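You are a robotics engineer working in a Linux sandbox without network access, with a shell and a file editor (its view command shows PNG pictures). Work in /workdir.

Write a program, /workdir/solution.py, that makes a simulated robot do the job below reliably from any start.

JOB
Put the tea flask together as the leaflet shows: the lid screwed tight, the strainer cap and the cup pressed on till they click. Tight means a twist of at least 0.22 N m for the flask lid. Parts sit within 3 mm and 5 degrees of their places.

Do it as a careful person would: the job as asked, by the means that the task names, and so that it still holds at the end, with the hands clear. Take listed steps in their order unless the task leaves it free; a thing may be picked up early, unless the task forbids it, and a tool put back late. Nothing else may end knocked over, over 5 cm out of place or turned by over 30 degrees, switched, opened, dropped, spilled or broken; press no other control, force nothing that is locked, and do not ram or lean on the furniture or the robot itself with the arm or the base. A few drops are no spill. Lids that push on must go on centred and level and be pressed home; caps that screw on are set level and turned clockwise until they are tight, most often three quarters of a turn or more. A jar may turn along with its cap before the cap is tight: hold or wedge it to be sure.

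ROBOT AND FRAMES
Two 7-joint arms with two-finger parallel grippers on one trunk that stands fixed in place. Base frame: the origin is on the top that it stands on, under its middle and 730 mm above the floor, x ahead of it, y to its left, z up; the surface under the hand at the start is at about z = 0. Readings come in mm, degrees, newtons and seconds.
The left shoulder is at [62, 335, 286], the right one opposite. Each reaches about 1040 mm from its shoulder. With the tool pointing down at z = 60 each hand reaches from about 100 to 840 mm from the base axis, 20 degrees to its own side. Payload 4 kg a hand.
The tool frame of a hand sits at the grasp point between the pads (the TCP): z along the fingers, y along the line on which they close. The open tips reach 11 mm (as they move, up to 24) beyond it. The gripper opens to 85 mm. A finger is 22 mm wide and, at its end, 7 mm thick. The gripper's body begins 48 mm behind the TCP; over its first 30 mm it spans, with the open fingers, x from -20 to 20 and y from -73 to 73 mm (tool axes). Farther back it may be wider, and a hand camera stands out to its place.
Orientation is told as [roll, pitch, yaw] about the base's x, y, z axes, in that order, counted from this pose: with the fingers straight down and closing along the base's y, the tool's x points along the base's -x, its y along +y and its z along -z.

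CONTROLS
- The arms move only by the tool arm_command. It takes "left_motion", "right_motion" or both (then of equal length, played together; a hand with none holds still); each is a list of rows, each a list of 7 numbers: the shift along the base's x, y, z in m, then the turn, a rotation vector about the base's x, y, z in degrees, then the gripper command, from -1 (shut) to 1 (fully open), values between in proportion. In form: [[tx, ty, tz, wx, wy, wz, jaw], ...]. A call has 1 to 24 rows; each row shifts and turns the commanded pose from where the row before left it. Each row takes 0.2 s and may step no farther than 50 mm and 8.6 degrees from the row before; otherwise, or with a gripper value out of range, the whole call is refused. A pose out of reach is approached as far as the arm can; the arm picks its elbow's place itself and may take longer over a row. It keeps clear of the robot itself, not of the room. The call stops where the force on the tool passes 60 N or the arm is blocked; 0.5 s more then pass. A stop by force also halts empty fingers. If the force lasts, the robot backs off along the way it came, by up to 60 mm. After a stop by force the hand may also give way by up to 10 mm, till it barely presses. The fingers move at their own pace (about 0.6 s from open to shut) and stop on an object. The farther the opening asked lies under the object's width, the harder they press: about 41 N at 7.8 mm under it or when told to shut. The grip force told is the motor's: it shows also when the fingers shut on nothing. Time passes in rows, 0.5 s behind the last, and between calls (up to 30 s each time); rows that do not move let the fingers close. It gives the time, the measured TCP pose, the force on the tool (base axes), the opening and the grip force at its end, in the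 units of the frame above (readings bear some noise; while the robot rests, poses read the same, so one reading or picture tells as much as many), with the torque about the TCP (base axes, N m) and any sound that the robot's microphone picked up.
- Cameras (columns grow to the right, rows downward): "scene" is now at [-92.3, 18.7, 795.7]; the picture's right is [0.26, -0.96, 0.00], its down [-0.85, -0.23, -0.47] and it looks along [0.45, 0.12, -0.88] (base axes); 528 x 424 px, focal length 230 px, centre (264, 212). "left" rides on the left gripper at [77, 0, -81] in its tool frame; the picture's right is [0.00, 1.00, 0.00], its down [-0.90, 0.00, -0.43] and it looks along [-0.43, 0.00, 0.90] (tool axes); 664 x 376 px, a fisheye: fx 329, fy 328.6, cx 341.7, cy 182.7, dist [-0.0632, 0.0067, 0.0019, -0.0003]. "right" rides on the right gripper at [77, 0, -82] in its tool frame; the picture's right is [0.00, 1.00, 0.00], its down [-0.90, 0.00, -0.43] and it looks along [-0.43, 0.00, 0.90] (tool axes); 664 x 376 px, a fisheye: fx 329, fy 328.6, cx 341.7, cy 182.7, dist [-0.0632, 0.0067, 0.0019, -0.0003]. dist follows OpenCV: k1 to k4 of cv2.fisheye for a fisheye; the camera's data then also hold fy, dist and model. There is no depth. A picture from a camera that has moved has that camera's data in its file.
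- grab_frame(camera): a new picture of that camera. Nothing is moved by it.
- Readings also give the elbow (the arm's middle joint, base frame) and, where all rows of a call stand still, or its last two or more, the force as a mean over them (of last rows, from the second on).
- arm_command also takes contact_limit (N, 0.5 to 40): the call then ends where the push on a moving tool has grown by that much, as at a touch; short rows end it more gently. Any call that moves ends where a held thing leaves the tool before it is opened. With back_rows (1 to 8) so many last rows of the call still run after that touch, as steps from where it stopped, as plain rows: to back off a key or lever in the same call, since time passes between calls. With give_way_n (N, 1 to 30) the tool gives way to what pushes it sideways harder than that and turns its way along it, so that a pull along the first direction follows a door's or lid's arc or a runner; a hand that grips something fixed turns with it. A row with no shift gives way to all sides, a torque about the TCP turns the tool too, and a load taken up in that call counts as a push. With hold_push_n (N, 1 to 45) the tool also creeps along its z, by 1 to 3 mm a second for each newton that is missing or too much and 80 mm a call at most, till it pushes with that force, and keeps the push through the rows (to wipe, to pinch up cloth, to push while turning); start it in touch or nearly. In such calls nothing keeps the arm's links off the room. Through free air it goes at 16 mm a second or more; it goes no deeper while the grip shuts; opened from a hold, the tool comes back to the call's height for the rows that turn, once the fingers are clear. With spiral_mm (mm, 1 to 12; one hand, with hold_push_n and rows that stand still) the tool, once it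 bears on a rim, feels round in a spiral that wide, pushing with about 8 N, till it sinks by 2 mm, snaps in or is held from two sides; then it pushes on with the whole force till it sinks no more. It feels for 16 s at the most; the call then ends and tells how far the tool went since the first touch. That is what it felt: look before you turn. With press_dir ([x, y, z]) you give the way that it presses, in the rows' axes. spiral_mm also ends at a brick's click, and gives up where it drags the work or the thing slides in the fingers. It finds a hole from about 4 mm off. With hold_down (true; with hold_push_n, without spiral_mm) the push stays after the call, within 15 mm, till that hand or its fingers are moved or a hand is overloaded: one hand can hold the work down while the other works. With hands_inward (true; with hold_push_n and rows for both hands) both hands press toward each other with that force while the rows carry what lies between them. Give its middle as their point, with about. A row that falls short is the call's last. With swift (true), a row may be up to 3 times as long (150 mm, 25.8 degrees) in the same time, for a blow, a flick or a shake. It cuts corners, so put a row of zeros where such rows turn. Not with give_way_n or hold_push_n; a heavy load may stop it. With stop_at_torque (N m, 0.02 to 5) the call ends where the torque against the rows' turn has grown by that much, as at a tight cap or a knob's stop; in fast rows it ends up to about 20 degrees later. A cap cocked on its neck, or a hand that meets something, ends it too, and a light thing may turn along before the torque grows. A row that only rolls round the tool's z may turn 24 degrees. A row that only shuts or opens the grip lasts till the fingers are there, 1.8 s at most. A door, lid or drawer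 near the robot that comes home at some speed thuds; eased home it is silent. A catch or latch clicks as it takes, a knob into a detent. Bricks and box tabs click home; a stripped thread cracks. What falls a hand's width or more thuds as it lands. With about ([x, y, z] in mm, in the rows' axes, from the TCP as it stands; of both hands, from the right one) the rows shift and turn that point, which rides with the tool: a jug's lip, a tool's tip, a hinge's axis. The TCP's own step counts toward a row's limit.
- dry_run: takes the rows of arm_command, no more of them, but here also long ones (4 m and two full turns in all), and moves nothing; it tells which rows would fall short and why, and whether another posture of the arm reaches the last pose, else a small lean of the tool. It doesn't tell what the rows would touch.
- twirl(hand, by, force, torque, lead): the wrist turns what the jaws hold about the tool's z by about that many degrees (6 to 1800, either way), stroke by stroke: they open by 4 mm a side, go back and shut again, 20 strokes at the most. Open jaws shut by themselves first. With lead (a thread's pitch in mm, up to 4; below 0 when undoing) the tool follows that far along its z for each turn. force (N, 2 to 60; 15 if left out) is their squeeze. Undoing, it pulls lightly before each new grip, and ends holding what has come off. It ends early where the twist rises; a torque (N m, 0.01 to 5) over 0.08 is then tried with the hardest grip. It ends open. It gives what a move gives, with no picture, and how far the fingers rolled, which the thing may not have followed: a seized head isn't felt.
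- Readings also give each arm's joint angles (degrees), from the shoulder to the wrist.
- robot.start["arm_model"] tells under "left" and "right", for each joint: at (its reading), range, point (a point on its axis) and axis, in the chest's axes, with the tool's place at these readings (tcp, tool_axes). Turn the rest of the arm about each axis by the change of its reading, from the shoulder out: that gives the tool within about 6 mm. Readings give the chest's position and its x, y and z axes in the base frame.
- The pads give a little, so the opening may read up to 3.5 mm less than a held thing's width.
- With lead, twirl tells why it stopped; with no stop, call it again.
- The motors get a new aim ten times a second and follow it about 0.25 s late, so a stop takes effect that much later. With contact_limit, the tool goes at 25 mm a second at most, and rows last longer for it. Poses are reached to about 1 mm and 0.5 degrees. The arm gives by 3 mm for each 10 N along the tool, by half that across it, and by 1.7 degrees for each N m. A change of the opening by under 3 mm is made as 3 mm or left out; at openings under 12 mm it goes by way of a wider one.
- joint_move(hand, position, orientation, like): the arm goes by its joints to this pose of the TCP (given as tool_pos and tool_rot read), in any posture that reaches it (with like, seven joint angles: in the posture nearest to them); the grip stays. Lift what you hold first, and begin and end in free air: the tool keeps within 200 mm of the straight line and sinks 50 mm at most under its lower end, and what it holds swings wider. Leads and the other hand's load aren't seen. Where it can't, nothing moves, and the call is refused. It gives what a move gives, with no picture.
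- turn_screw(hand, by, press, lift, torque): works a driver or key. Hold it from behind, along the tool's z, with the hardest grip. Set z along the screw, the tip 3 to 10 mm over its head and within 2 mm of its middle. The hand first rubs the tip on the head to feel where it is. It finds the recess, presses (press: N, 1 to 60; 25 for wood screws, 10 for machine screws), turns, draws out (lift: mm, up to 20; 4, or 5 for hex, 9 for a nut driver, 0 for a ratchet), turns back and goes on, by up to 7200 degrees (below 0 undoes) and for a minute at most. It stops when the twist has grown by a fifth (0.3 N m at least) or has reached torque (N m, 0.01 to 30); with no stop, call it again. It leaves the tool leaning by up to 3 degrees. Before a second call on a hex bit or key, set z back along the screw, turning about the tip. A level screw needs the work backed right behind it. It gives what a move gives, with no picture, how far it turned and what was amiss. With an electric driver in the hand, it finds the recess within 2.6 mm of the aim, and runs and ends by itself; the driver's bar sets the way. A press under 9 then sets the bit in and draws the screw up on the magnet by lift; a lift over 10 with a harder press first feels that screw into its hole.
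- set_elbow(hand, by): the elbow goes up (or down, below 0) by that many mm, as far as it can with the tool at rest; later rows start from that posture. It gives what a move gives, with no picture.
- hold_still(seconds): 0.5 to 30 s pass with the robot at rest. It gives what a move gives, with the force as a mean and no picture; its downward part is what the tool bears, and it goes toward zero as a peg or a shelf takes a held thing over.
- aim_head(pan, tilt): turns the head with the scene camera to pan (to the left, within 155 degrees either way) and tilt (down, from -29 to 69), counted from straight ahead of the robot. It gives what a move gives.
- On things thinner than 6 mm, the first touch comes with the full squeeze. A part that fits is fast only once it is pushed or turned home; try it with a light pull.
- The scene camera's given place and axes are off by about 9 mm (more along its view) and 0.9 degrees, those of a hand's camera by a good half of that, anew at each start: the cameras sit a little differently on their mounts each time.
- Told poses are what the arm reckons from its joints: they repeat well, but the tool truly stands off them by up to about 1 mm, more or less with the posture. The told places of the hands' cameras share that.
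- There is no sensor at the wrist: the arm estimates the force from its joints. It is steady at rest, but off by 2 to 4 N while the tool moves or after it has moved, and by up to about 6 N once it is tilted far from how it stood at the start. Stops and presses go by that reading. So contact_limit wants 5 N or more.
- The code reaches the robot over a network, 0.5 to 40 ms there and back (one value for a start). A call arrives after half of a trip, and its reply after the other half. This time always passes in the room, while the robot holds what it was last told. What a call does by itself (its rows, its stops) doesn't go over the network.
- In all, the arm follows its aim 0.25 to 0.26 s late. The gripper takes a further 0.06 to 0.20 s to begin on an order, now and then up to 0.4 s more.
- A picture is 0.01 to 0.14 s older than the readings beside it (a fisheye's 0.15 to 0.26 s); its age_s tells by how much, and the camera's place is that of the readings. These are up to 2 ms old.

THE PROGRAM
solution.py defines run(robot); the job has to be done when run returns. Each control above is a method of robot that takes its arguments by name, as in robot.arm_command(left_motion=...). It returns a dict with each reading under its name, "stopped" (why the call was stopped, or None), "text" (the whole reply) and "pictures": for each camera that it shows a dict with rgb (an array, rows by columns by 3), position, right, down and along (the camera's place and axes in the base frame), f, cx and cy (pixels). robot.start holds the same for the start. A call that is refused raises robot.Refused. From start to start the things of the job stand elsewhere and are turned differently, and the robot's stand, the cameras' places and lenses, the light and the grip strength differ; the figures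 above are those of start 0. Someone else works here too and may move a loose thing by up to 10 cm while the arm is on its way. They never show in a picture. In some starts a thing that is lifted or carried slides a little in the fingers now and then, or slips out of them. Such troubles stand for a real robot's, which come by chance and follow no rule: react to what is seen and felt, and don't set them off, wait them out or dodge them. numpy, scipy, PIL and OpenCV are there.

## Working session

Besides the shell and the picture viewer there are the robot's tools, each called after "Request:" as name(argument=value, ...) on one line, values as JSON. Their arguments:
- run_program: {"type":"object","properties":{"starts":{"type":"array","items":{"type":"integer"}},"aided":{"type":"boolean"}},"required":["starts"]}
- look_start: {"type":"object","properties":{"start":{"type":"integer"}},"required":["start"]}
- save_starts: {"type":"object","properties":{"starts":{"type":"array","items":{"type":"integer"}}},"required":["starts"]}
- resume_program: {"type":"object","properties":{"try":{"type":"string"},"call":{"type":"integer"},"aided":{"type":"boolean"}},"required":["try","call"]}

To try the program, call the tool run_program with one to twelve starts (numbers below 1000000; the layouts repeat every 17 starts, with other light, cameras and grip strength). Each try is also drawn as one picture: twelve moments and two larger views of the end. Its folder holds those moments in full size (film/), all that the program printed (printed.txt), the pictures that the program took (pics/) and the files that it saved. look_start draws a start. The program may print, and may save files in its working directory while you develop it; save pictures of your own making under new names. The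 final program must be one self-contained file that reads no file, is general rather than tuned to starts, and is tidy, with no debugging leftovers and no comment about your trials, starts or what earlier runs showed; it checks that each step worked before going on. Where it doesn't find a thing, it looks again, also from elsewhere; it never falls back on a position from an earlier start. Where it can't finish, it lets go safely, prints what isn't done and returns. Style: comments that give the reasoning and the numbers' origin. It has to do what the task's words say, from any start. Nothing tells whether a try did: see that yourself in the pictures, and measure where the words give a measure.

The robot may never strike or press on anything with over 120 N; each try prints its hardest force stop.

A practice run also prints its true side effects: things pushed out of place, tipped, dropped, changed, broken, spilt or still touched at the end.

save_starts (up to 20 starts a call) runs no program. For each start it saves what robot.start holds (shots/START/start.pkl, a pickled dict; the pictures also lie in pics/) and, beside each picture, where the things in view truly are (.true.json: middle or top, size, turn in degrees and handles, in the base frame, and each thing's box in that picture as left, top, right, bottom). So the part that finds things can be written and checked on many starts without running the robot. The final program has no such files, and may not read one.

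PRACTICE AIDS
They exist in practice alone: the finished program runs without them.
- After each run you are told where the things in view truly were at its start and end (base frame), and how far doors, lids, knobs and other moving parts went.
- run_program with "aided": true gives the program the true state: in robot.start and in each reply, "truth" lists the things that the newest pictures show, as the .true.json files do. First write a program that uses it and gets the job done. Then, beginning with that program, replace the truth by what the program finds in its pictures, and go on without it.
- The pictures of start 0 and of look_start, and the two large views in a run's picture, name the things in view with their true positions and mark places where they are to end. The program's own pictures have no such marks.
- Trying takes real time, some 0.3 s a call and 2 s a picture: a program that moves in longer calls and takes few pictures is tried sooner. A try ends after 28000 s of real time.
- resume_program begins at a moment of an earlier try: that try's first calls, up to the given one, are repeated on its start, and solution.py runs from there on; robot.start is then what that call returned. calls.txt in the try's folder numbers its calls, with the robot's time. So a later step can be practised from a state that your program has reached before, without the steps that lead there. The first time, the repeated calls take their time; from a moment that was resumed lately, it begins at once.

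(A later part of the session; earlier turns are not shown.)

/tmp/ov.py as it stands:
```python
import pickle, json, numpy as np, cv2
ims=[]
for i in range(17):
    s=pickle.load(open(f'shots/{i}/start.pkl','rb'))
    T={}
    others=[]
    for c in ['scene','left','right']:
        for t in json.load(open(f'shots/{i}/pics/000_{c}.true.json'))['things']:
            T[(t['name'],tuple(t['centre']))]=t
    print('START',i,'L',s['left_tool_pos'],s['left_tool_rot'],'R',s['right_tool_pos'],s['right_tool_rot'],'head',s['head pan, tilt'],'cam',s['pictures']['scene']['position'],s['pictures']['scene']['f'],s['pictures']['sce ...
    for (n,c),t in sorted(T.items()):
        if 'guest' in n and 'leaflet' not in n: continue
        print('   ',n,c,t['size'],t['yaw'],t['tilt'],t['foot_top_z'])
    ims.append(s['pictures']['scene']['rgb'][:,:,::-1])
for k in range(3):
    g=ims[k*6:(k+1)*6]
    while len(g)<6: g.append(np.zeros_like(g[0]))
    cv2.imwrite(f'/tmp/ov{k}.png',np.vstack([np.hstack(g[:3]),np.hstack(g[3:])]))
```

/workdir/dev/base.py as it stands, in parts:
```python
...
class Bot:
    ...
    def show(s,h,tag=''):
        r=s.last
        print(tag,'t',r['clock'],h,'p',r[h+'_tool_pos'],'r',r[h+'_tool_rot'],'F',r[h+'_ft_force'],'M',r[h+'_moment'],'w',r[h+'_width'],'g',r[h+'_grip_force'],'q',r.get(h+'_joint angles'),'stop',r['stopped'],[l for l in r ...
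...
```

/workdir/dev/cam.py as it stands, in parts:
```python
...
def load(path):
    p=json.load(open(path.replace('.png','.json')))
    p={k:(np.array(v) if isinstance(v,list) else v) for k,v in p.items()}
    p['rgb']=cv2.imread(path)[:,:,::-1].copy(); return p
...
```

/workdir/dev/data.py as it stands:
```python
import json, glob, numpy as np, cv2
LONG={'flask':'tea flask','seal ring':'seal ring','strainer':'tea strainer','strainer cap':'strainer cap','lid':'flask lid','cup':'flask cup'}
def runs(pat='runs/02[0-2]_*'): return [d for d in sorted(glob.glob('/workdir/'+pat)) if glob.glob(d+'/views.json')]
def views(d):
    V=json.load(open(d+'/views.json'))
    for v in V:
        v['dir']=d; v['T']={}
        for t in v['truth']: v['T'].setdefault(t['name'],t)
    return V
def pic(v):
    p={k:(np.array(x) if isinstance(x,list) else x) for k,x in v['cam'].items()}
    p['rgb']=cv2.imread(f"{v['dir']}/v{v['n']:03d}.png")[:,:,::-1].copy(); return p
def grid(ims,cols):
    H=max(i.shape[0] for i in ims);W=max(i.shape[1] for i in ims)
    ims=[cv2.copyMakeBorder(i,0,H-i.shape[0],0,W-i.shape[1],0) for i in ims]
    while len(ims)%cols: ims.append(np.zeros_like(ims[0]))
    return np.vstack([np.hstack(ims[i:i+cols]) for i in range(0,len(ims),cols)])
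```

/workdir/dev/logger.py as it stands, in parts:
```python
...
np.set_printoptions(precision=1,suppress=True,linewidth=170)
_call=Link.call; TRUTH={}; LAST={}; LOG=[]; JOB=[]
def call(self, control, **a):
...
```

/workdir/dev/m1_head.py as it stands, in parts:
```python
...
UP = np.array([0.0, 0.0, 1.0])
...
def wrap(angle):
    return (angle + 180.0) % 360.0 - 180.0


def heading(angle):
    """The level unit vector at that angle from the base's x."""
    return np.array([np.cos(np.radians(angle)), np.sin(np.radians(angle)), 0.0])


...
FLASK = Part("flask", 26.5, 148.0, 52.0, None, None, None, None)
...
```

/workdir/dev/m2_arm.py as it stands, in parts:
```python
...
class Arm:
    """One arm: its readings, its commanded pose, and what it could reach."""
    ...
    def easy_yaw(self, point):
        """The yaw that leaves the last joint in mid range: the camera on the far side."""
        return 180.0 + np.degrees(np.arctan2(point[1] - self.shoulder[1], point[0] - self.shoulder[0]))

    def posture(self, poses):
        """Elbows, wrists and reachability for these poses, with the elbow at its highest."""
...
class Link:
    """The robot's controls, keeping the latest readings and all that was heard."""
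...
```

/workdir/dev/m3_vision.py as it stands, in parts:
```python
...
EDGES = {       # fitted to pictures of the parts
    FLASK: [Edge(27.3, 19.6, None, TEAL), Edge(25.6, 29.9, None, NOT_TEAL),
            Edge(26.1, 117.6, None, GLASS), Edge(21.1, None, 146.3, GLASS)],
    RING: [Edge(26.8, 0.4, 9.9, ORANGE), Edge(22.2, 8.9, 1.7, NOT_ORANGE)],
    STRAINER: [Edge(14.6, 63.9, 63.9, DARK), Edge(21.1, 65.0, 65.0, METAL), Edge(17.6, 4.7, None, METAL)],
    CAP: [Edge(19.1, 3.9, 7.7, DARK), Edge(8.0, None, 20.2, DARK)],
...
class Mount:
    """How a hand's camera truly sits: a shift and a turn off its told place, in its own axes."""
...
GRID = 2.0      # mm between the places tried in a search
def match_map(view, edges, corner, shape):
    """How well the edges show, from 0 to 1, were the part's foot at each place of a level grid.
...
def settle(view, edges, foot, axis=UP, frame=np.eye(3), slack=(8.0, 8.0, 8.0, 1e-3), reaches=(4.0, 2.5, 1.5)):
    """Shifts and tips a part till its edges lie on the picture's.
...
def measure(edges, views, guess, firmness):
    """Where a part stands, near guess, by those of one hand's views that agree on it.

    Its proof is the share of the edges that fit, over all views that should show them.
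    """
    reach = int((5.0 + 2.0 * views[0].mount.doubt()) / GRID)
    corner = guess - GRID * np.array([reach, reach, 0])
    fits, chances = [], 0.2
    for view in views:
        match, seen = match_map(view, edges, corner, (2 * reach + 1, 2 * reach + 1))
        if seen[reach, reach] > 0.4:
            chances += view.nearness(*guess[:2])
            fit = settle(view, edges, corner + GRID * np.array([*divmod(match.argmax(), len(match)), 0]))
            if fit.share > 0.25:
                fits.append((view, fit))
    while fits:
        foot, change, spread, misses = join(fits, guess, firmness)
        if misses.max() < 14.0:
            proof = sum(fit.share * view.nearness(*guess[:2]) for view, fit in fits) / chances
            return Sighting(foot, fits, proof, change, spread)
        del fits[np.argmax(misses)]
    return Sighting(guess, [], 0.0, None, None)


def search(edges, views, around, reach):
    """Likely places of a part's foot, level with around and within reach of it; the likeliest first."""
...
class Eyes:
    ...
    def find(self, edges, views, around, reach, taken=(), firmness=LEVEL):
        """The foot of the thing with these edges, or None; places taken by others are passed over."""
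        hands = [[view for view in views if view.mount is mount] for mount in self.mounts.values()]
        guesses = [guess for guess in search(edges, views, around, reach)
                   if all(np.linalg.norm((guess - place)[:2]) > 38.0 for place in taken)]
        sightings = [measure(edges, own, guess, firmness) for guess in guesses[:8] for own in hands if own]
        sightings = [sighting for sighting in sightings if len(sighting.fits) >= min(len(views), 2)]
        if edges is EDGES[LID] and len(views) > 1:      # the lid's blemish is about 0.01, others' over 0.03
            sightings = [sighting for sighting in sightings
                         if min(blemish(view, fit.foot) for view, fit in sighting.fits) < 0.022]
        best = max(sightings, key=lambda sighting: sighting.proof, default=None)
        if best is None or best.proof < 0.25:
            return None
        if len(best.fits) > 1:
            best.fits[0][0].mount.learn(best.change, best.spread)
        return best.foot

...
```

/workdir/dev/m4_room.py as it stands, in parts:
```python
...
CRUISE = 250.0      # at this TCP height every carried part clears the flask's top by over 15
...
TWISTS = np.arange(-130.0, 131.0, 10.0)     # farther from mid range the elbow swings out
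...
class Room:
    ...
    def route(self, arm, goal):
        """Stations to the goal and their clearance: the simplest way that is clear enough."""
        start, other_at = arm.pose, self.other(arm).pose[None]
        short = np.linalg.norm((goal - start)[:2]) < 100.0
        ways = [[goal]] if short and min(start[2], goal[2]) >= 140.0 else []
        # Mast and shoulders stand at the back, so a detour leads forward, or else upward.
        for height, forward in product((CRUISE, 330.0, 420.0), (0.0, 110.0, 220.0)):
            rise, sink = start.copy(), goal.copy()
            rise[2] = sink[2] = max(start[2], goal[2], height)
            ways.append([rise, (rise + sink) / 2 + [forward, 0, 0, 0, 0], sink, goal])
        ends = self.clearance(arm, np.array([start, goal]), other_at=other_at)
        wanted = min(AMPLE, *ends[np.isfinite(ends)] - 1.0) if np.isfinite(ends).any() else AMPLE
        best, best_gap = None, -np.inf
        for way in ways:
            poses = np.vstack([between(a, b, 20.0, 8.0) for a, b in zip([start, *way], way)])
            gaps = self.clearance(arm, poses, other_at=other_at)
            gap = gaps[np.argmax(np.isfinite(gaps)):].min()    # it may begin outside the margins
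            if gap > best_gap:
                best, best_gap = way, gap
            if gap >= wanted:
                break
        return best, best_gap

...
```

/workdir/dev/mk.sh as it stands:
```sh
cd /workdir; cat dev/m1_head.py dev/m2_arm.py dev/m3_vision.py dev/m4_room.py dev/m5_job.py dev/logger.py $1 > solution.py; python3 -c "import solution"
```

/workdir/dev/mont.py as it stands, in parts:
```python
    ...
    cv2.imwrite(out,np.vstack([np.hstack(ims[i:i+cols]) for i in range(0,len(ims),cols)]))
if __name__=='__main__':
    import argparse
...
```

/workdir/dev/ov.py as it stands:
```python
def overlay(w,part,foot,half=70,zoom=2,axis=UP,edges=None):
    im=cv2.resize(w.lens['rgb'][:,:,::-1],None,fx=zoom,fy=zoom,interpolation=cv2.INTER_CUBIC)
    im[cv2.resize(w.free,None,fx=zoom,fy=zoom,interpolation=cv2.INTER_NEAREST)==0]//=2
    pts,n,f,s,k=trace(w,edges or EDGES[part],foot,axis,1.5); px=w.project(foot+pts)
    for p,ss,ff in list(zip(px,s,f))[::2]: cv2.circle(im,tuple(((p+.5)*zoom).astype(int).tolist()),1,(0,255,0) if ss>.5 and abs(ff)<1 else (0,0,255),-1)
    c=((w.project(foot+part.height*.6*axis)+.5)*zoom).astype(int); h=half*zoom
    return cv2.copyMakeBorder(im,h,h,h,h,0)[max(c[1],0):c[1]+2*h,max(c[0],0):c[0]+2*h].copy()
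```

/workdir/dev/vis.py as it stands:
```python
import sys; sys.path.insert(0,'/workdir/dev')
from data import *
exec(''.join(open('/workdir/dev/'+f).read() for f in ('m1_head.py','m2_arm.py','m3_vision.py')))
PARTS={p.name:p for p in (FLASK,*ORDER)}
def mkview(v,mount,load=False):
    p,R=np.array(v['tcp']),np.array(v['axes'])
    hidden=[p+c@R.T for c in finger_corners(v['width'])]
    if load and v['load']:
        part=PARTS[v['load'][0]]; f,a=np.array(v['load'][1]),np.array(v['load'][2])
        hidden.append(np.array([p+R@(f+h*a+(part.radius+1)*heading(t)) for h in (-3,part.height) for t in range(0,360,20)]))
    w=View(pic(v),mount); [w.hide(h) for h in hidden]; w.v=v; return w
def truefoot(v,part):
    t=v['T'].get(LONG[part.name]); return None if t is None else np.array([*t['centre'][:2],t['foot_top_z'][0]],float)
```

```bash
cd /workdir && python3 - <<'E'
s=open('dev/logger.py').read()
s=s.replace("_call=Link.call;","""_print=print; _f=open('log.txt','w') if 'dev' not in __import__('os').listdir('.') else None
def print(*a):
    if _f: _print(*a,file=_f,flush=True)
    if not str(a[0]).startswith(' ') and a[1:2]!=('t',) or str(a[0]).strip().startswith(('MOVED','heard')): _print(*a)
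_call=Link.call;""")
open('dev/logger.py','w').write(s)
E
cat runs/025_start14/printed.txt | head -75 | cut -c1-130; cat > /tmp/r.py <<'E'
exec(open('/workdir/dev/vis.py').read()); exec(open('/workdir/dev/m4_room.py').read())
V=views('/workdir/runs/025_start2'); v=V[-1]; print(v['pose'],v['q'])
class L: reply={'right_width':50,'right_tool_pos':v['tcp'],'right_tool_rot':[0,v['pose'][4],wrap(v['pose'][3])],'right_joint angles':v['q']}
a=Arm(L,'right'); print(a.pose, a.easy_yaw((600,-174)))
for z in (150,250,260,330):
  for p in (0,v['pose'][4]):
    P=np.array([[596,-174,z,a.easy_yaw((596,-174))+t,p] for t in TWISTS]); print(z,p,a.posture(P)[2].astype(int))
E
python3 /tmp/r.py
```

```text
    find 7 locate/locate_missing cup [ 0.4  2.  -0. ] 0.86/3 (0.39/3 [296  15]) d6.2
    find 7 locate/locate_missing seal ring [-1.9  0.1 -0. ] 0.76/3 d6.2
    find 7 locate/locate_missing strainer cap [-4.  -2.4 -0. ] 0.76/2 (0.32/3 [ 312 -280]) d6.2
    find 7 locate/locate_missing strainer [0.4 0.3 0. ] 0.71/3 (0.54/4 [ 311 -184]) d5.1
    find 7 locate/locate_missing lid [ 0.1  0.7 -0. ] 0.84/2 (0.65/4 [ 310 -189]) d5.0
    find 7 locate/locate_missing flask [-0.  1. -0.] 0.62/4 d4.5
    find 10 locate/survey cup [ 2.4  0.6 -0. ] 0.82/3 d5.4
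    find 10 locate/survey seal ring [0.3 2.1 0. ] 0.78/3 d5.3
    find 10 locate/survey strainer cap [-3.1 -0.8 -0. ] 0.72/2 (0.23/1 [-15  -5]) d5.3
    find 10 locate/survey strainer [-0.3  0.4  0.1] 0.67/3 d4.6
    find 10 locate/survey lid [ 0.5 -3.8  0.1] 0.77/3 (0.37/1 [ 317 -196]) d4.2
    find 10 locate/survey flask [ 1.2 -1.2  0. ] 0.37/2 d4.2
seal ring t 52.9
    find 13 locate/inspect flask [-0.2  1.   0. ] 0.65/3 d3.6
    find 16 locate/inspect seal ring [-0.3  0.5  0. ] 0.82/3 d3.5
    find 16 locate/inspect cup [ 0.2  0.3 -0.1] 0.84/2 d3.5
    find 16 locate/inspect strainer [-0.5  0.7  0. ] 0.86/3 d3.5
    find 17 still_there/fetch seal ring [-0.   0.1  0. ] 0.74/1 d3.5
Trying again: the hand missed the seal ring.
seal ring t 102.5
    MOVED seal ring [243.0, 267.0, 5.0] -> [330.0, 279.0, 5.0] tilt 0 t 108.2 ['look_round', 'inspect', 'fetch']
    find 20 locate/inspect seal ring [-0.1  0.5  0. ] 0.83/3 d3.4
    find 23 locate/inspect seal ring [-0.3  0.4  0. ] 0.83/3 d3.5
    find 23 locate/inspect cup [ 0.1  0.3 -0. ] 0.80/3 d3.4
    find 24 still_there/fetch seal ring [-0.3  0.3  0. ] 0.74/1 d3.4
    load 25 step [0. 0. 0.] bias [ 0.4 -0.6 -0.5] err [ 0.3  0.1 -0. ] 0
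    load 26 step [ 0.1  0.5 -0.5] err [ 0.3  0.6 -0.5] 0
    load 27 step [-0.  -0.1 -0.3] err [ 0.8  0.6 -0.7] 0
    find 27 still_there/over_flask flask [-0.2  0.9  0. ] 0.57/1 d3.4
    load 28 step [ 0.2 -0.1  0.1] err [ 0.7  0.  -1.1] 0
    load 29 step [ 0.3 -0.1 -0.1] err [ 0.8  0.5 -0.6] 0
  down 0 True 120.6 []
    find 32 seen_on_flask/fit seal ring [-0.2  0.6  0.3] 0.74/3 d3.4
  seen seal ring [-0.   0.6  0.3]
    find 32 locate/seen_on_flask flask [-0.2  1.4  0. ] 0.63/3 d3.4
strainer t 169.8
    find 35 locate/inspect flask [0.1 0.7 0.1] 0.54/3 d3.6
    find 35 locate/inspect strainer [-0.7  0.6  0.1] 0.74/3 d3.5
    find 38 locate/inspect strainer [-0.4  0.1  0.1] 0.72/3 d3.5
    find 38 locate/inspect cup [ 0.3 -0.3 -0.1] 0.80/3 d3.4
    find 39 still_there/fetch strainer [-0.4  0.1  0. ] 0.67/1 d3.4
    load 40 step [0. 0. 0.] bias [-0.7  0.2 -0.2] err [ 0.3 -0.3  0.5] 0
    load 41 step [ 0.1 -0.1  0.6] err [0.7 0.3 0.3] 0
    load 42 step [-0.2 -0.3 -0.6] err [ 0.3 -0.6  0.4] 0
    find 42 still_there/over_flask flask [ 0.1  0.5 -0. ] 0.53/1 d3.4
    load 43 step [-0.1  0.1  0.3] err [ 0.  -0.4  0.5] 0
    load 44 step [-0.  0.  0.] err [0.1 0.3 0.4] 0
  down 0 True 101.1 []
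    find 47 seen_on_flask/fit strainer [ 0.1 -0.5  0.7] 0.82/3 (0.46/1 [ 439 -104]) d3.4
  seen strainer [ 0.  -0.2  0.7]
    find 47 locate/seen_on_flask flask [0.2 0.4 0. ] 0.66/3 d3.3
strainer cap t 251.5
    find 50 locate/inspect flask [-0.2  1.5 -0.1] 0.74/3 d3.3
    find 53 locate/inspect strainer cap [-0.2  0.6 -0. ] 0.84/3 d3.3
    find 54 still_there/fetch strainer cap [0.  0.6 0.1] 0.77/1 d3.3
    load 55 step [0. 0. 0.] bias [-0.6  0.2 -0.1] err [ 0.6 -0.3  0.5] 0
    load 56 step [0.  0.1 0.1] err [0.3 0.5 0. ] 0
    load 57 step [ 0.1 -0.7 -0.5] err [ 1.  -0.3  0. ] 0
    find 57 still_there/over_flask flask [-0.5  1.3 -0.1] 0.69/1 d3.3
    load 58 step [-0.2 -0.1 -0.3] err [ 0.  -0.7 -0.2] 0
    load 59 step [-0.4  0.   0.5] err [ 0.2 -0.4 -0.2] 0
  down 0 True 154.7 []
    find 60 still_there/over_flask flask [-0.5  1.2 -0. ] 0.67/1 d3.3
  push 18.0 [-4.6 -2.9 17.5] ['heard: snap']
    find 63 seen_on_flask/fit strainer cap [0.1 1.  1.1] 0.78/3 (0.34/1 [155  46]) d3.3
  seen strainer cap [0.2 0.5 1.1]
    find 63 locate/seen_on_flask flask [-0.   1.6 -0. ] 0.72/3 d3.2
lid t 332.9
    find 66 locate/inspect lid [0.2 0.4 0. ] 0.79/3 (0.63/2 [ 311 -188]) d3.2
    find 67 still_there/fetch lid NONE 0.00/0 d3.2
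Trying again: the lid is no longer where it was.
lid t 354.2
    find 70 locate/inspect lid [0.1 0.3 0. ] 0.79/3 (0.32/1 [ 311 -189]) d3.2
    find 71 still_there/fetch lid [-0.1  2.3  0. ] 0.26/1 d3.2
    load 72 step [0. 0. 0.] bias [-0.1 -0.3 -0.4] err [0.4 0.1 0.5] 0
[145.63002867241417, -155.00107332460453, 92.50725169602721, 243.92669001259864, -17.0] [64.3, 22.1, 1.0, 133.7, -0.3, 41.2, 0.8]
[ 146.7        -154.4          92.6         243.92669001  -17.        ] 196.1134182330893
150 0 [1 1 1 1 1 1 1 1 1 1 1 1 1 1 1 1 1 1 1 1 1 1 1 1 1 1 1]
150 -17.0 [1 1 1 1 1 1 1 1 1 1 1 1 1 1 1 1 1 1 1 1 1 1 1 1 1 1 1]
250 0 [1 1 1 1 1 1 1 1 1 1 1 1 1 1 1 1 1 1 1 1 1 1 1 1 1 1 1]
250 -17.0 [1 1 1 1 1 1 1 1 1 1 1 1 1 1 1 1 1 1 1 1 1 1 1 1 1 1 1]
260 0 [1 1 1 1 1 1 1 1 1 1 1 1 1 1 1 1 1 1 1 1 1 1 1 1 1 1 1]
260 -17.0 [1 1 1 1 1 1 1 1 1 1 1 1 1 1 1 1 1 1 1 1 1 1 1 1 1 1 1]
330 0 [1 1 1 1 1 1 1 1 1 1 1 1 1 1 1 1 1 1 1 1 1 1 1 1 1 1 1]
330 -17.0 [1 1 1 1 1 1 1 1 0 0 0 0 0 0 0 0 0 0 0 1 1 1 1 1 1 1 1]
```

```bash
cd /workdir && cat > dev/show.py <<'E'
# usage: show.py rundir part n1 n2 ... [half=..]  overlays the part at its noted/true place
exec(open('/workdir/dev/vis.py').read()); exec(open('/workdir/dev/ov.py').read())
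def logged(v,load=True):
    m=Mount(); m.error=np.array(v['mount']); m.spread=np.array(v['spread']); return mkview(v,m,load)
if __name__=='__main__':
    V=views('/workdir/runs/'+sys.argv[1]); part=PARTS[sys.argv[2]]; ims=[]
    for n in sys.argv[3:]:
        v=V[int(n)]; w=logged(v,False); f=truefoot(v,part); f=np.array(v['places'][part.name]) if f is None else f
        fit=settle(w,EDGES[part],f); im=overlay(w,part,fit.foot,110,2); cv2.putText(im,'%d %.2f %s'%(v['n'],fit.share,np.round(fit.foot-f,1)),(2,12),0,.5,(255,0,0)); ims.append(im)
    cv2.imwrite('/tmp/a.png',grid(ims,min(3,len(ims))))
E
python3 dev/show.py 025_start14 lid 67 71 72
```

```text
(no output)
```

View /tmp/a.png

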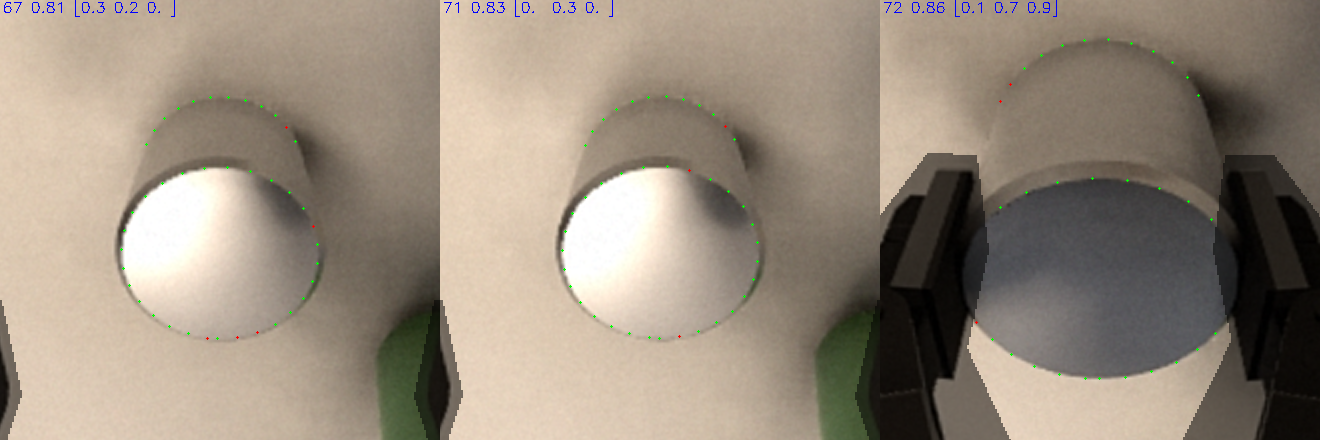

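```bash
cd /workdir && cat > /tmp/t.py <<'E'
exec(open('/workdir/dev/show.py').read().split("if __name__")[0])
import pickle; M=pickle.load(open('/workdir/dev/mounts.pkl','rb')); res={}
for d in runs('runs/02[1-5]_*'):
  V=views(d)
  for v in V:
    if v['load'] or not v['part'] or v['tag'][0] not in('still_there','fetch','look_round') or 'sight_flask' in v['tag'] or 'over_flask' in v['tag'] or v['part'] in v['done']: continue
    part=PARTS[v['part']]; f=truefoot(v,part)
    if f is None or (part is FLASK and v['done']): continue
    if 'mount' in v: w=logged(v)
    elif (d,v['side']) in M: m=Mount(); m.error=np.array(M[d,v['side']]); w=mkview(v,m)
    else: continue
    E=EDGES[part]; ref=settle(w,E,f); corner=f+np.random.uniform(-1,1,3)*[1,1,0]-[12,12,0]
    match,seen=match_map(w,E,corner,(13,13))
    if seen[6,6]<.4: continue
    peak=corner+GRID*np.array([*divmod(match.argmax(),13),0]); px=w.lens['f']/np.linalg.norm(w.eye-f-part.height*UP)
    a=settle(w,E,peak); b=settle(w,E,peak,reaches=(max(4,round(3.5*px)),4.,2.5,1.5)); c=max([a]+[settle(w,E,peak+2*heading(t)) for t in (45,135,225,315)],key=lambda x:x.share)
    e=settle(w,E,a.foot)
    res.setdefault((part.name,'hover' if v['tcp'][2]<150 else 'insp'),[]).append([ref.share,*(x.share-ref.share for x in (a,b,c,e)),np.linalg.norm(peak-f)])
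np.set_printoptions(precision=2,suppress=True,linewidth=150)
for k,r in res.items():
    r=np.array(r); print(k,len(r),'ref',np.percentile(r[:,0],[0,10,50]),'n bad',(r[:,1:5]<-.1).sum(0),'peak err',np.percentile(r[:,5],[50,90,100]))
E
python3 /tmp/t.py
```

```text
('flask', 'insp') 33 ref [0.35 0.57 0.65] n bad [0 0 0 0] peak err [1.19 2.29 3.22]
('seal ring', 'insp') 39 ref [0.66 0.83 0.88] n bad [0 0 0 0] peak err [1.96 3.15 5.12]
('seal ring', 'hover') 14 ref [0.   0.81 0.88] n bad [0 0 0 0] peak err [2.74 4.97 6.19]
('strainer', 'insp') 30 ref [0.52 0.56 0.82] n bad [1 1 1 1] peak err [1.49 2.66 5.49]
('strainer', 'hover') 10 ref [0.62 0.65 0.78] n bad [0 0 0 0] peak err [1.5  2.73 3.08]
('strainer cap', 'insp') 30 ref [0.77 0.79 0.86] n bad [0 0 0 0] peak err [2.27 3.99 4.61]
('strainer cap', 'hover') 10 ref [0.78 0.88 0.91] n bad [0 0 0 0] peak err [1.66 2.8  3.73]
('lid', 'insp') 33 ref [0.54 0.73 0.84] n bad [1 1 0 0] peak err [2.26 3.73 7.52]
('lid', 'hover') 11 ref [0.6  0.68 0.78] n bad [7 2 3 3] peak err [4.3  5.24 6.  ]
('cup', 'insp') 30 ref [0.71 0.77 0.81] n bad [0 0 0 0] peak err [1.61 2.92 4.19]
('cup', 'hover') 10 ref [0.8  0.82 0.85] n bad [0 0 0 0] peak err [1.76 3.55 6.66]
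```

```bash
cd /workdir && sed -i 's/    peak=corner+GRID\*np.array(\[\*divmod(match.argmax(),13),0\]);/    match=cv2.GaussianBlur(match,(0,0),SIG); peak=corner+GRID*np.array([*divmod(match.argmax(),13),0]);/; s/^import pickle;/SIG=float(sys.argv[1]); import pickle;/' /tmp/t.py && (python3 /tmp/t.py 1.0 > /tmp/t1 & python3 /tmp/t.py 2.0 > /tmp/t2; wait; cat /tmp/t1; echo; cat /tmp/t2)
```

```text
('flask', 'insp') 33 ref [0.35 0.57 0.65] n bad [1 0 0 0] peak err [1.65 2.74 7.77]
('seal ring', 'insp') 39 ref [0.66 0.83 0.88] n bad [0 0 0 0] peak err [1.23 3.08 4.94]
('seal ring', 'hover') 14 ref [0.   0.81 0.88] n bad [0 0 0 0] peak err [2.44 3.43 4.01]
('strainer', 'insp') 30 ref [0.52 0.56 0.82] n bad [1 1 1 1] peak err [1.51 2.67 4.63]
('strainer', 'hover') 10 ref [0.62 0.65 0.78] n bad [1 1 1 1] peak err [1.57 2.66 5.51]
('strainer cap', 'insp') 30 ref [0.77 0.79 0.86] n bad [0 0 0 0] peak err [2.01 3.43 5.42]
('strainer cap', 'hover') 10 ref [0.78 0.88 0.91] n bad [0 0 0 0] peak err [2.07 3.03 3.16]
('lid', 'insp') 33 ref [0.54 0.73 0.84] n bad [3 0 0 0] peak err [1.82 3.79 6.83]
('lid', 'hover') 11 ref [0.6  0.68 0.78] n bad [3 1 0 3] peak err [3.51 5.36 5.38]
('cup', 'insp') 30 ref [0.71 0.77 0.81] n bad [0 0 0 0] peak err [1.67 2.87 4.84]
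('cup', 'hover') 10 ref [0.8  0.82 0.85] n bad [0 0 0 0] peak err [1.39 2.66 6.26]

('flask', 'insp') 33 ref [0.35 0.57 0.65] n bad [1 1 1 1] peak err [ 1.75  2.9  12.38]
('seal ring', 'insp') 39 ref [0.66 0.83 0.88] n bad [0 0 0 0] peak err [1.48 3.05 3.63]
('seal ring', 'hover') 14 ref [0.   0.81 0.88] n bad [0 0 0 0] peak err [ 2.53  3.79 16.47]
('strainer', 'insp') 30 ref [0.52 0.56 0.82] n bad [1 1 1 1] peak err [1.4  2.67 4.63]
('strainer', 'hover') 10 ref [0.62 0.65 0.78] n bad [1 1 1 1] peak err [1.56 3.14 5.26]
('strainer cap', 'insp') 30 ref [0.77 0.79 0.86] n bad [0 0 0 0] peak err [2.55 3.99 5.98]
('strainer cap', 'hover') 10 ref [0.78 0.88 0.91] n bad [1 0 0 1] peak err [2.37 3.86 4.46]
('lid', 'insp') 33 ref [0.54 0.73 0.84] n bad [9 6 4 6] peak err [ 2.43  4.92 16.95]
('lid', 'hover') 11 ref [0.6  0.68 0.78] n bad [5 1 2 2] peak err [ 4.64  5.48 15.24]
('cup', 'insp') 30 ref [0.71 0.77 0.81] n bad [0 0 0 0] peak err [1.67 3.64 6.36]
('cup', 'hover') 10 ref [0.8  0.82 0.85] n bad [0 0 0 0] peak err [1.46 3.4  8.44]
```

```bash
cd /workdir/dev && python3 - <<'E'
s=open('m3_vision.py').read()
s=s.replace('''            fit = settle(view, edges, corner + GRID * np.array([*divmod(match.argmax(), len(match)), 0]))
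''','''            peak = corner + GRID * np.array([*divmod(match.argmax(), len(match)), 0])
            first = max(4.0, round(5.0 * view.lens["f"] / np.linalg.norm(peak - view.eye)))   # it is good to 5 mm
            fit = max((settle(view, edges, peak, reaches=(first, 4.0, 2.5, 1.5)), settle(view, edges, guess)),
                      key=lambda fit: fit.share)
''')
s=s.replace("guesses = [guess for guess in search(edges, views, around, reach)\n","guesses = [guess for guess in (around, *search(edges, views, around, reach))\n")
open('m3_vision.py','w').write(s)
s=open('m4_room.py').read()
s=s.replace('''        for height, forward in product((CRUISE, 330.0, 420.0), (0.0, 110.0, 220.0)):
            rise, sink = start.copy(), goal.copy()
            rise[2] = sink[2] = max(start[2], goal[2], height)
''','''        for height, forward in product((max(start[2], goal[2], CRUISE), CRUISE, 330.0, 420.0), (0.0, 110.0, 220.0)):
            rise, sink = start.copy(), goal.copy()
            rise[2], sink[2] = max(start[2], height), max(goal[2], height)
''')
open('m4_room.py','w').write(s)
E
sh mk.sh
```

```text
(no output)
```

Request:
run_program(starts=[2,6,7,8,15,16], aided=true)

```text
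start 2: the program ran to its end; ended at 122 s after 73 calls; force stops 0; side effects: tf seal is still touched; picture: runs/026_start2/film.png
truly, at the start (base frame, mm): tea flask middle [596.0, -174.0, 74.0], turned 133.0 degrees; seal ring middle [144.0, -157.0, 5.0], turned 39.0 degrees; tea strainer middle [582.0, -51.0, 33.0], turned -159.0 degrees; strainer cap middle [251.0, -101.0, 11.0], turned -40.0 degrees; flask lid middle [365.0, -78.0, 27.0], turned 3.0 degrees; flask cup middle [387.0, -198.0, 20.0], turned 112.0 degrees; flask leaflet middle [420.0, 157.0, 133.0], turned -11.0 degrees; tall guest glass middle [733.0, 42.0, 50.0], turned -171.0 degrees; guest cup middle [733.0, 130.0, 36.0], turned 4.0 degrees
truly, at the end (base frame, mm): tea flask middle [596.0, -174.0, 74.0], turned 133.0 degrees; seal ring middle [162.0, -120.0, 207.0], turned 39.0 degrees; tea strainer middle [582.0, -51.0, 33.0], turned -159.0 degrees; strainer cap middle [251.0, -101.0, 11.0], turned -40.0 degrees; flask lid middle [365.0, -78.0, 27.0], turned 3.0 degrees; flask cup middle [387.0, -198.0, 20.0], turned 112.0 degrees; cracked propeller middle [-65.0, -170.0, 16.0], turned 20.0 degrees; flask leaflet middle [420.0, 157.0, 133.0], turned -11.0 degrees
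Trying again: the right hand has no way to [ 601. -174.  260.].
Trying again: the right hand has no way to [ 601. -174.  260.].
Trying again: the right hand has no way to [ 601. -174.  260.].
Trying again: the right hand has no way to [ 601. -174.  260.].
Trying again: the right hand has no way to [ 601. -174.  260.].
Not done: the right hand has no way to [ 601. -174.  260.]. Still to be fitted: seal ring, strainer, strainer cap, lid, cup.

start 6: the program ran to its end; ended at 556 s after 403 calls; force stops 0; side effects: none; picture: runs/026_start6/film.png
truly, at the start (base frame, mm): tea flask middle [378.0, -206.0, 74.0], turned -142.0 degrees; seal ring middle [204.0, -209.0, 5.0], turned 103.0 degrees; tea strainer middle [586.0, -132.0, 33.0], turned -128.0 degrees; strainer cap middle [322.0, 21.0, 11.0], turned -158.0 degrees; flask lid middle [456.0, -115.0, 27.0], turned 55.0 degrees; flask cup middle [551.0, -51.0, 20.0], turned -164.0 degrees; flask leaflet middle [444.0, 212.0, 133.0], turned -7.0 degrees; tall guest glass middle [733.0, 42.0, 50.0], turned -171.0 degrees; guest cup middle [733.0, 130.0, 36.0], turned 4.0 degrees; dimpled guest glass middle [738.0, -40.0, 28.0], turned 127.0 degrees; guest cup middle [733.0, -126.0, 36.0], turned -159.0 degrees; guest cup middle [829.0, 128.0, 36.0], turned 141.0 degrees; dimpled guest glass middle [830.0, 45.0, 28.0], turned 140.0 degrees; guest cup middle [825.0, -39.0, 36.0], turned 40.0 degrees; dimpled guest glass middle [829.0, -125.0, 28.0], turned -171.0 degrees
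truly, at the end (base frame, mm): tea flask middle [378.0, -204.0, 74.0], turned -109.0 degrees; seal ring middle [377.0, -203.0, 125.0], turned 153.0 degrees; tea strainer middle [377.0, -204.0, 126.0], turned -114.0 degrees; strainer cap middle [377.0, -204.0, 164.0], turned -156.0 degrees; flask lid middle [378.0, -204.0, 156.0], turned 75.0 degrees; flask cup middle [378.0, -204.0, 167.0], turned -173.0 degrees; flask leaflet middle [444.0, 212.0, 133.0], turned -7.0 degrees; guest cup middle [733.0, -126.0, 36.0], turned -159.0 degrees
The flask is put together.

start 7: the program ran to its end; ended at 522 s after 393 calls; force stops 0; side effects: none; picture: runs/026_start7/film.png
truly, at the start (base frame, mm): tea flask middle [451.0, -235.0, 74.0], turned -99.0 degrees; seal ring middle [391.0, -111.0, 5.0], turned 48.0 degrees; tea strainer middle [508.0, -93.0, 33.0], turned 12.0 degrees; strainer cap middle [446.0, -30.0, 11.0], turned 79.0 degrees; flask lid middle [346.0, -270.0, 27.0], turned -121.0 degrees; flask cup middle [619.0, -19.0, 20.0], turned -80.0 degrees; flask leaflet middle [439.0, 167.0, 133.0], turned 10.0 degrees; tall guest glass middle [733.0, 42.0, 50.0], turned -171.0 degrees; guest cup middle [733.0, -126.0, 36.0], turned -159.0 degrees; dimpled guest glass middle [738.0, -40.0, 28.0], turned 127.0 degrees
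truly, at the end (base frame, mm): tea flask middle [451.0, -238.0, 74.0], turned -56.0 degrees; seal ring middle [451.0, -238.0, 125.0], turned 70.0 degrees; tea strainer middle [450.0, -238.0, 126.0], turned 44.0 degrees; strainer cap middle [450.0, -238.0, 164.0], turned 101.0 degrees; flask lid middle [451.0, -238.0, 156.0], turned -29.0 degrees; flask cup middle [451.0, -238.0, 167.0], turned -89.0 degrees; flask leaflet middle [439.0, 167.0, 133.0], turned 10.0 degrees; guest cup middle [733.0, -126.0, 36.0], turned -159.0 degrees; dimpled guest glass middle [738.0, -40.0, 28.0], turned 127.0 degrees
The flask is put together.

start 8: the program ran to its end; ended at 689 s after 593 calls; force stops 0; side effects: none; picture: runs/026_start8/film.png
truly, at the start (base frame, mm): tea flask middle [282.0, -121.0, 74.0], turned 176.0 degrees; seal ring middle [159.0, -100.0, 5.0], turned -119.0 degrees; tea strainer middle [353.0, 9.0, 33.0], turned 97.0 degrees; strainer cap middle [283.0, 9.0, 11.0], turned -172.0 degrees; flask lid middle [564.0, -36.0, 27.0], turned 52.0 degrees; flask cup middle [358.0, -82.0, 20.0], turned 84.0 degrees; flask leaflet middle [391.0, 223.0, 133.0], turned 8.0 degrees; guest cup middle [733.0, 130.0, 36.0], turned 4.0 degrees; tall guest glass middle [733.0, 42.0, 50.0], turned -171.0 degrees
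truly, at the end (base frame, mm): tea flask middle [279.0, -121.0, 74.0], turned -146.0 degrees; seal ring middle [279.0, -121.0, 125.0], turned -64.0 degrees; tea strainer middle [279.0, -121.0, 126.0], turned 120.0 degrees; strainer cap middle [279.0, -121.0, 164.0], turned -146.0 degrees; flask lid middle [279.0, -121.0, 156.0], turned 96.0 degrees; flask cup middle [279.0, -121.0, 167.0], turned 89.0 degrees; flask leaflet middle [391.0, 223.0, 133.0], turned 8.0 degrees; cracked propeller middle [-65.0, -170.0, 16.0], turned 20.0 degrees
Trying again: the cup does not go on.
Trying again: the cup does not go on.
The flask is put together.

start 15: the program ran to its end; ended at 553 s after 395 calls; force stops 0; side effects: none; picture: runs/026_start15/film.png
truly, at the start (base frame, mm): tea flask middle [318.0, -196.0, 74.0], turned 23.0 degrees; seal ring middle [229.0, 149.0, 5.0], turned -171.0 degrees; tea strainer middle [304.0, 110.0, 33.0], turned 109.0 degrees; strainer cap middle [146.0, 45.0, 11.0], turned -130.0 degrees; flask lid middle [318.0, 231.0, 27.0], turned 177.0 degrees; flask cup middle [124.0, 149.0, 20.0], turned -170.0 degrees; tall guest glass middle [392.0, -283.0, 50.0], turned 99.0 degrees; guest cup middle [480.0, -283.0, 36.0], turned -86.0 degrees; dimpled guest glass middle [310.0, -288.0, 28.0], turned 37.0 degrees; flask leaflet middle [556.0, 131.0, 133.0], turned -99.0 degrees; guest cup middle [478.0, -380.0, 36.0], turned 51.0 degrees; dimpled guest glass middle [395.0, -380.0, 28.0], turned 50.0 degrees; guest cup middle [311.0, -375.0, 36.0], turned -50.0 degrees; guest cup middle [224.0, -283.0, 36.0], turned 111.0 degrees; dimpled guest glass middle [225.0, -379.0, 28.0], turned 99.0 degrees
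truly, at the end (base frame, mm): tea flask middle [315.0, -195.0, 74.0], turned 61.0 degrees; seal ring middle [314.0, -195.0, 125.0], turned -124.0 degrees; tea strainer middle [315.0, -196.0, 126.0], turned 102.0 degrees; strainer cap middle [315.0, -196.0, 164.0], turned -130.0 degrees; flask lid middle [315.0, -195.0, 156.0], turned 172.0 degrees; flask cup middle [315.0, -195.0, 167.0], turned 135.0 degrees; tall guest glass middle [392.0, -283.0, 50.0], turned 99.0 degrees; dimpled guest glass middle [310.0, -288.0, 28.0], turned 37.0 degrees; guest cup middle [224.0, -283.0, 36.0], turned 111.0 degrees; guest cup middle [311.0, -375.0, 36.0], turned -50.0 degrees; guest cup middle [480.0, -283.0, 36.0], turned -86.0 degrees; dimpled guest glass middle [395.0, -380.0, 28.0], turned 50.0 degrees; dimpled guest glass middle [225.0, -379.0, 28.0], turned 99.0 degrees; guest cup middle [478.0, -380.0, 36.0], turned 51.0 degrees; flask leaflet middle [556.0, 131.0, 133.0], turned -99.0 degrees
    MOVED strainer [304.0, 110.0, 33.0] -> [283.0, 48.0, 33.0] tilt 0 t 164.6 ['still_there', 'fetch', 'fit']
Trying again: the strainer is no longer where it was.
The flask is put together.

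start 16: the program ran to its end; ended at 494 s after 364 calls; force stops 0; side effects: none; picture: runs/026_start16/film.png
truly, at the start (base frame, mm): tea flask middle [218.0, 585.0, 74.0], turned -96.0 degrees; seal ring middle [188.0, 743.0, 5.0], turned 6.0 degrees; tea strainer middle [350.0, 551.0, 33.0], turned 144.0 degrees; strainer cap middle [60.0, 514.0, 11.0], turned -91.0 degrees; flask lid middle [310.0, 364.0, 27.0], turned -42.0 degrees; flask cup middle [191.0, 460.0, 20.0], turned 170.0 degrees; guest cup middle [428.0, 70.0, 36.0], turned 51.0 degrees; dimpled guest glass middle [345.0, 70.0, 28.0], turned 50.0 degrees; guest cup middle [261.0, 75.0, 36.0], turned -50.0 degrees; tall guest glass middle [343.0, 167.0, 50.0], turned 99.0 degrees; guest cup middle [430.0, 167.0, 36.0], turned -86.0 degrees; dimpled guest glass middle [260.0, 162.0, 28.0], turned 37.0 degrees; dimpled guest glass middle [176.0, 71.0, 28.0], turned 99.0 degrees; small tray middle [280.0, -115.0, 9.0], turned -90.0 degrees; guest cup middle [174.0, 167.0, 36.0], turned 111.0 degrees; guest set leaflet middle [557.0, -235.0, 160.0], turned -90.0 degrees
truly, at the end (base frame, mm): tea flask middle [220.0, 586.0, 74.0], turned -53.0 degrees; seal ring middle [220.0, 585.0, 125.0], turned 34.0 degrees; tea strainer middle [220.0, 585.0, 126.0], turned -157.0 degrees; flask lid middle [220.0, 586.0, 156.0], turned 45.0 degrees; flask cup middle [220.0, 586.0, 167.0], turned -136.0 degrees; flask leaflet middle [517.0, 555.0, 133.0], turned -92.0 degrees; guest cup middle [428.0, 70.0, 36.0], turned 51.0 degrees; dimpled guest glass middle [345.0, 70.0, 28.0], turned 50.0 degrees; tall guest glass middle [343.0, 167.0, 50.0], turned 99.0 degrees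; guest cup middle [261.0, 75.0, 36.0], turned -50.0 degrees; guest cup middle [430.0, 167.0, 36.0], turned -86.0 degrees; dimpled guest glass middle [260.0, 162.0, 28.0], turned 37.0 degrees; dimpled guest glass middle [176.0, 71.0, 28.0], turned 99.0 degrees; guest set leaflet middle [557.0, -235.0, 160.0], turned -90.0 degrees; small tray middle [280.0, -115.0, 9.0], turned -90.0 degrees; guest cup middle [174.0, 167.0, 36.0], turned 111.0 degrees
The flask is put together.
```

```bash
cd /workdir; for s in 6 7 8 15 16; do echo $s; grep -E "down|STOP|stroke [45]|NONE|seen " runs/026_start$s/log.txt | grep -v "find.*seen_on" | cut -c1-150 | tr -s ' ' | tr '\n' ';' | cut -c1-1500; echo; done; grep -A22 "^cup t" runs/026_start8/log.txt | head -30 | cut -c1-130; grep -E "load" runs/026_start8/log.txt | tail -8
```

```text
6
 down 0 True 120.8 []; seen seal ring [-0. -0.9 0.7]; down 0 True 101.7 []; seen strainer [0.1 0.6 0.6]; down 0 True 153.3 []; seen strainer cap [0.5 1. 0.9]; find 60 still_there/over_flask flask NONE 0.00/0 d2.1; down 0 True 137.9 []; stroke 4 [ 379.4 -203.1 150.8] 0.49 []; stroke 5 [ 378.8 -201.4 150.5] 0.54 []; seen lid [ 0. 0.2 -0.4]; down 0 True 177.1 []; down 1 True 148.9 []; seen cup [0.6 0. 0. ];

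7
 down 0 True 125.0 []; seen seal ring [0.1 0.3 1.2]; down 0 True 102.9 []; seen strainer [-0.3 -0.1 0.9]; down 0 True 154.7 []; seen strainer cap [ 1.1 -0.9 1.7]; down 0 True 158.5 []; down 1 True 158.9 []; down 2 True 138.7 []; stroke 4 [ 454.4 -237.4 151.5] 0.41 []; stroke 5 [ 453. -237. 150.9] 0.5 []; seen lid [ 1. -0.6 0.9]; down 0 True 149.4 []; seen cup [ 0.2 -0.1 0.7];

8
 down 0 True 120.4 []; seen seal ring [-0.4 -0.1 1. ]; down 0 True 103.1 []; seen strainer [ 1. -0.4 0.7]; down 0 True 154.6 []; seen strainer cap [-0.7 -0.4 0.9]; down 0 True 138.7 []; stroke 4 [ 282.8 -119.6 150.6] 0.47 []; stroke 5 [ 282.9 -120.2 150.4] 0.37 []; seen lid [ 0.4 -0.4 -0. ]; down 0 True 181.7 []; down 1 True 179.7 []; down 2 True 178.5 []; down 3 True 166.7 []; down 4 True 167.7 []; down 5 True 182.7 []; down 6 True 164.5 []; down 7 True 176.0 []; down 8 True 184.8 []; down 9 True 166.6 []; down 0 True 166.6 []; down 1 True 166.6 []; down 2 True 179.8 []; down 3 True 167.0 []; down 4 True 177.4 []; down 5 True 184.0 []; down 6 True 167.8 []; down 7 True 178.4 []; down 8 True 185.1 []; down 9 True 169.3 []; down 0 True 168.5 []; down 1 True 168.8 []; down 2 True 182.8 []; down 3 True 183.5 []; down 4 True 180.7 []; down 5 True 184.2 []; down 6 True 149.3 []; seen cup [-1.5 2.2 0.1];

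15
 find 10 locate/survey flask NONE 0.37/1 d4.1; down 0 True 120.9 []; seen seal ring [ 0.8 0.3 -0.3]; find 29 still_there/fetch strainer NONE d3.5; down 0 True 101.6 []; seen strainer [-1.4 -1. -0.4]; down 0 True 151.4 ['heard: snap']; seen strainer cap [0.5 1.3 0.2]; down 0 True 137.8 []; stroke 4 [ 318.7 -192.3 150.6] 0.49 []; stroke 5 [ 318.6 -192.8 150.9] 0.51 []; seen lid [-1.4 -1. -0.4]; down 0 True 148.8 []; seen cup [ 0. 0.3 -0.5];

16
 down 0 True 120.1 []; seen seal ring [0.1 0.5 0.7]; down 0 True 102.8 []; seen strainer [-0.6 0.4 -0. ]; down 0 True 157.3 []; seen strainer cap [1.3 0.1 0.7]; down 0 True 138.0 []; stroke 4 [222.5 586.8 151. ] 0.4 []; stroke 5 [220.9 586.9 150.5] 0.46 []; seen lid [ 1.1 1.5 -1. ]; down 0 True 149.3 []; seen cup [ 0.1 0.3 -0.5];

cup t 456.3
    find 69 locate/inspect cup [-0.7 -1.5  0. ] 0.73/3 d3.1
    find 70 still_there/fetch cup [-1.1 -1.4  0.1] 0.67/1 d3.1
    load 71 step [0. 0. 0.] bias [-0.6  0.2 -0.7] err [-0.8  0.6  0.2] 0
    load 72 step [ 0.6 -0.5 -0.4] err [-0.4 -0.9  0.2] 0
    load 73 step [ 0.7  0.3 -1.3] err [ 0.6 -0.4 -1.4] 0
    find 73 still_there/over_flask flask [-0.9 -1.5  0. ] 0.61/1 d3.1
    load 74 step [ 1.3  0.  -0.7] err [ 2.   0.3 -1.2] 0
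    load 75 step [-0.7 -0.1 -0.1] err [ 0.8  0.4 -0.9] 2
  down 0 True 181.7 []
    load 76 step [0.8 0.1 0.4] err [ 1.4 -0.2 -1.4] 2
    load 77 step [-0.8 -0.2  0.5] err [ 0.2 -0.2 -0.8] 3
  down 1 True 179.7 []
    load 78 step [ 0.4 -0.2  0.4] err [ 1.2 -0.7  0.1] 3
    load 79 step [-0.5  0.   0.7] err [ 0.7 -0.6  0.3] 7
  down 2 True 178.5 []
    load 80 step [0.2 0.1 0.2] err [ 1.4 -0.2  1.3] 7
    load 81 step [-0.8 -0.1 -0.2] err [ 0.1 -0.4  1.3] 5
  down 3 True 166.7 []
    load 82 step [ 0.7  0.1 -0.2] err [ 0.6 -0.4  0.5] 5
    load 83 step [ 0.3 -0.   0.4] err [ 0.9 -0.4  1.1] 6
  down 4 True 167.7 []
    load 84 step [-0.1 -0.5  0. ] err [ 0.5 -1.2  0.7] 6
--
cup t 552.4
    load 94 step [ 0.2  0.2 -0.4] err [-0.5 -0.2  1.1] 5
    find 94 still_there/over_flask flask [-0.8 -0.9  0.1] 0.59/1 d3.1
    load 95 step [ 1.1 -0.1 -0.7] err [ 1.3 -0.3  0.6] 5
    load 96 step [-0.9  0.   0.6] err [ 0.1 -0.7  1.5] 5
  down 0 True 166.6 []
    load 122 step [ 0.5 -0.1  0.1] err [ 0.6 -0.9  0.2] 4
    load 123 step [-1.1  0.  -0.1] err [ 0.1 -0.3  0.5] 4
    load 124 step [ 1.1 -0.1 -0. ] err [ 1.3 -0.6 -0.2] 4
    load 125 step [-0.6  0.  -0.2] err [-0.  -0.1  0.4] 5
    load 126 step [ 0.5 -0.2  0. ] err [ 0.5 -0.4  0.3] 5
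    load 127 step [-0.1  0.4 -0.4] err [ 1.1 -0.2 -0.5] 3
    load 128 step [ 0.2 -0.3 -0.1] err [ 1.2 -0.1 -0.8] 3
    load 129 step [-0.5  0.3 -0.1] err [-0.  -0.2 -0.3] 2
```

```bash
cd /workdir && cat >> /tmp/r.py <<'E'
print('---')
V=views('/workdir/runs/026_start2'); v=V[-1]
for z in (100,150,200,230,250,260):
    P=np.array([[*v['pose'][:2],z,v['pose'][3],v['pose'][4]]]); print(z,a.posture(P)[2])
E
python3 /tmp/r.py | tail -7; tail -12 runs/026_start2/calls.txt | cut -c1-200; grep -E "STOP|load" runs/026_start2/log.txt
```

```text
---
100 [ True]
150 [ True]
200 [ True]
230 [ True]
250 [ True]
260 [ True]
62 111.6 s hold_still
63 111.7 s grab_frame
64 113.3 s arm_command
65 114.4 s hold_still
66 114.4 s grab_frame
67 115.4 s arm_command
68 116.9 s arm_command
69 117.7 s arm_command
70 119.3 s arm_command
71 120.1 s arm_command
72 120.9 s arm_command
73 121.7 s arm_command
    load 18 step [0. 0. 0.] bias [-0.2  0.2 -0.6] err [-1.2  0.5  0.4] 0
    load 19 step [-0.2  0.3  0.2] err [-2.   0.7  0.9] 0
```

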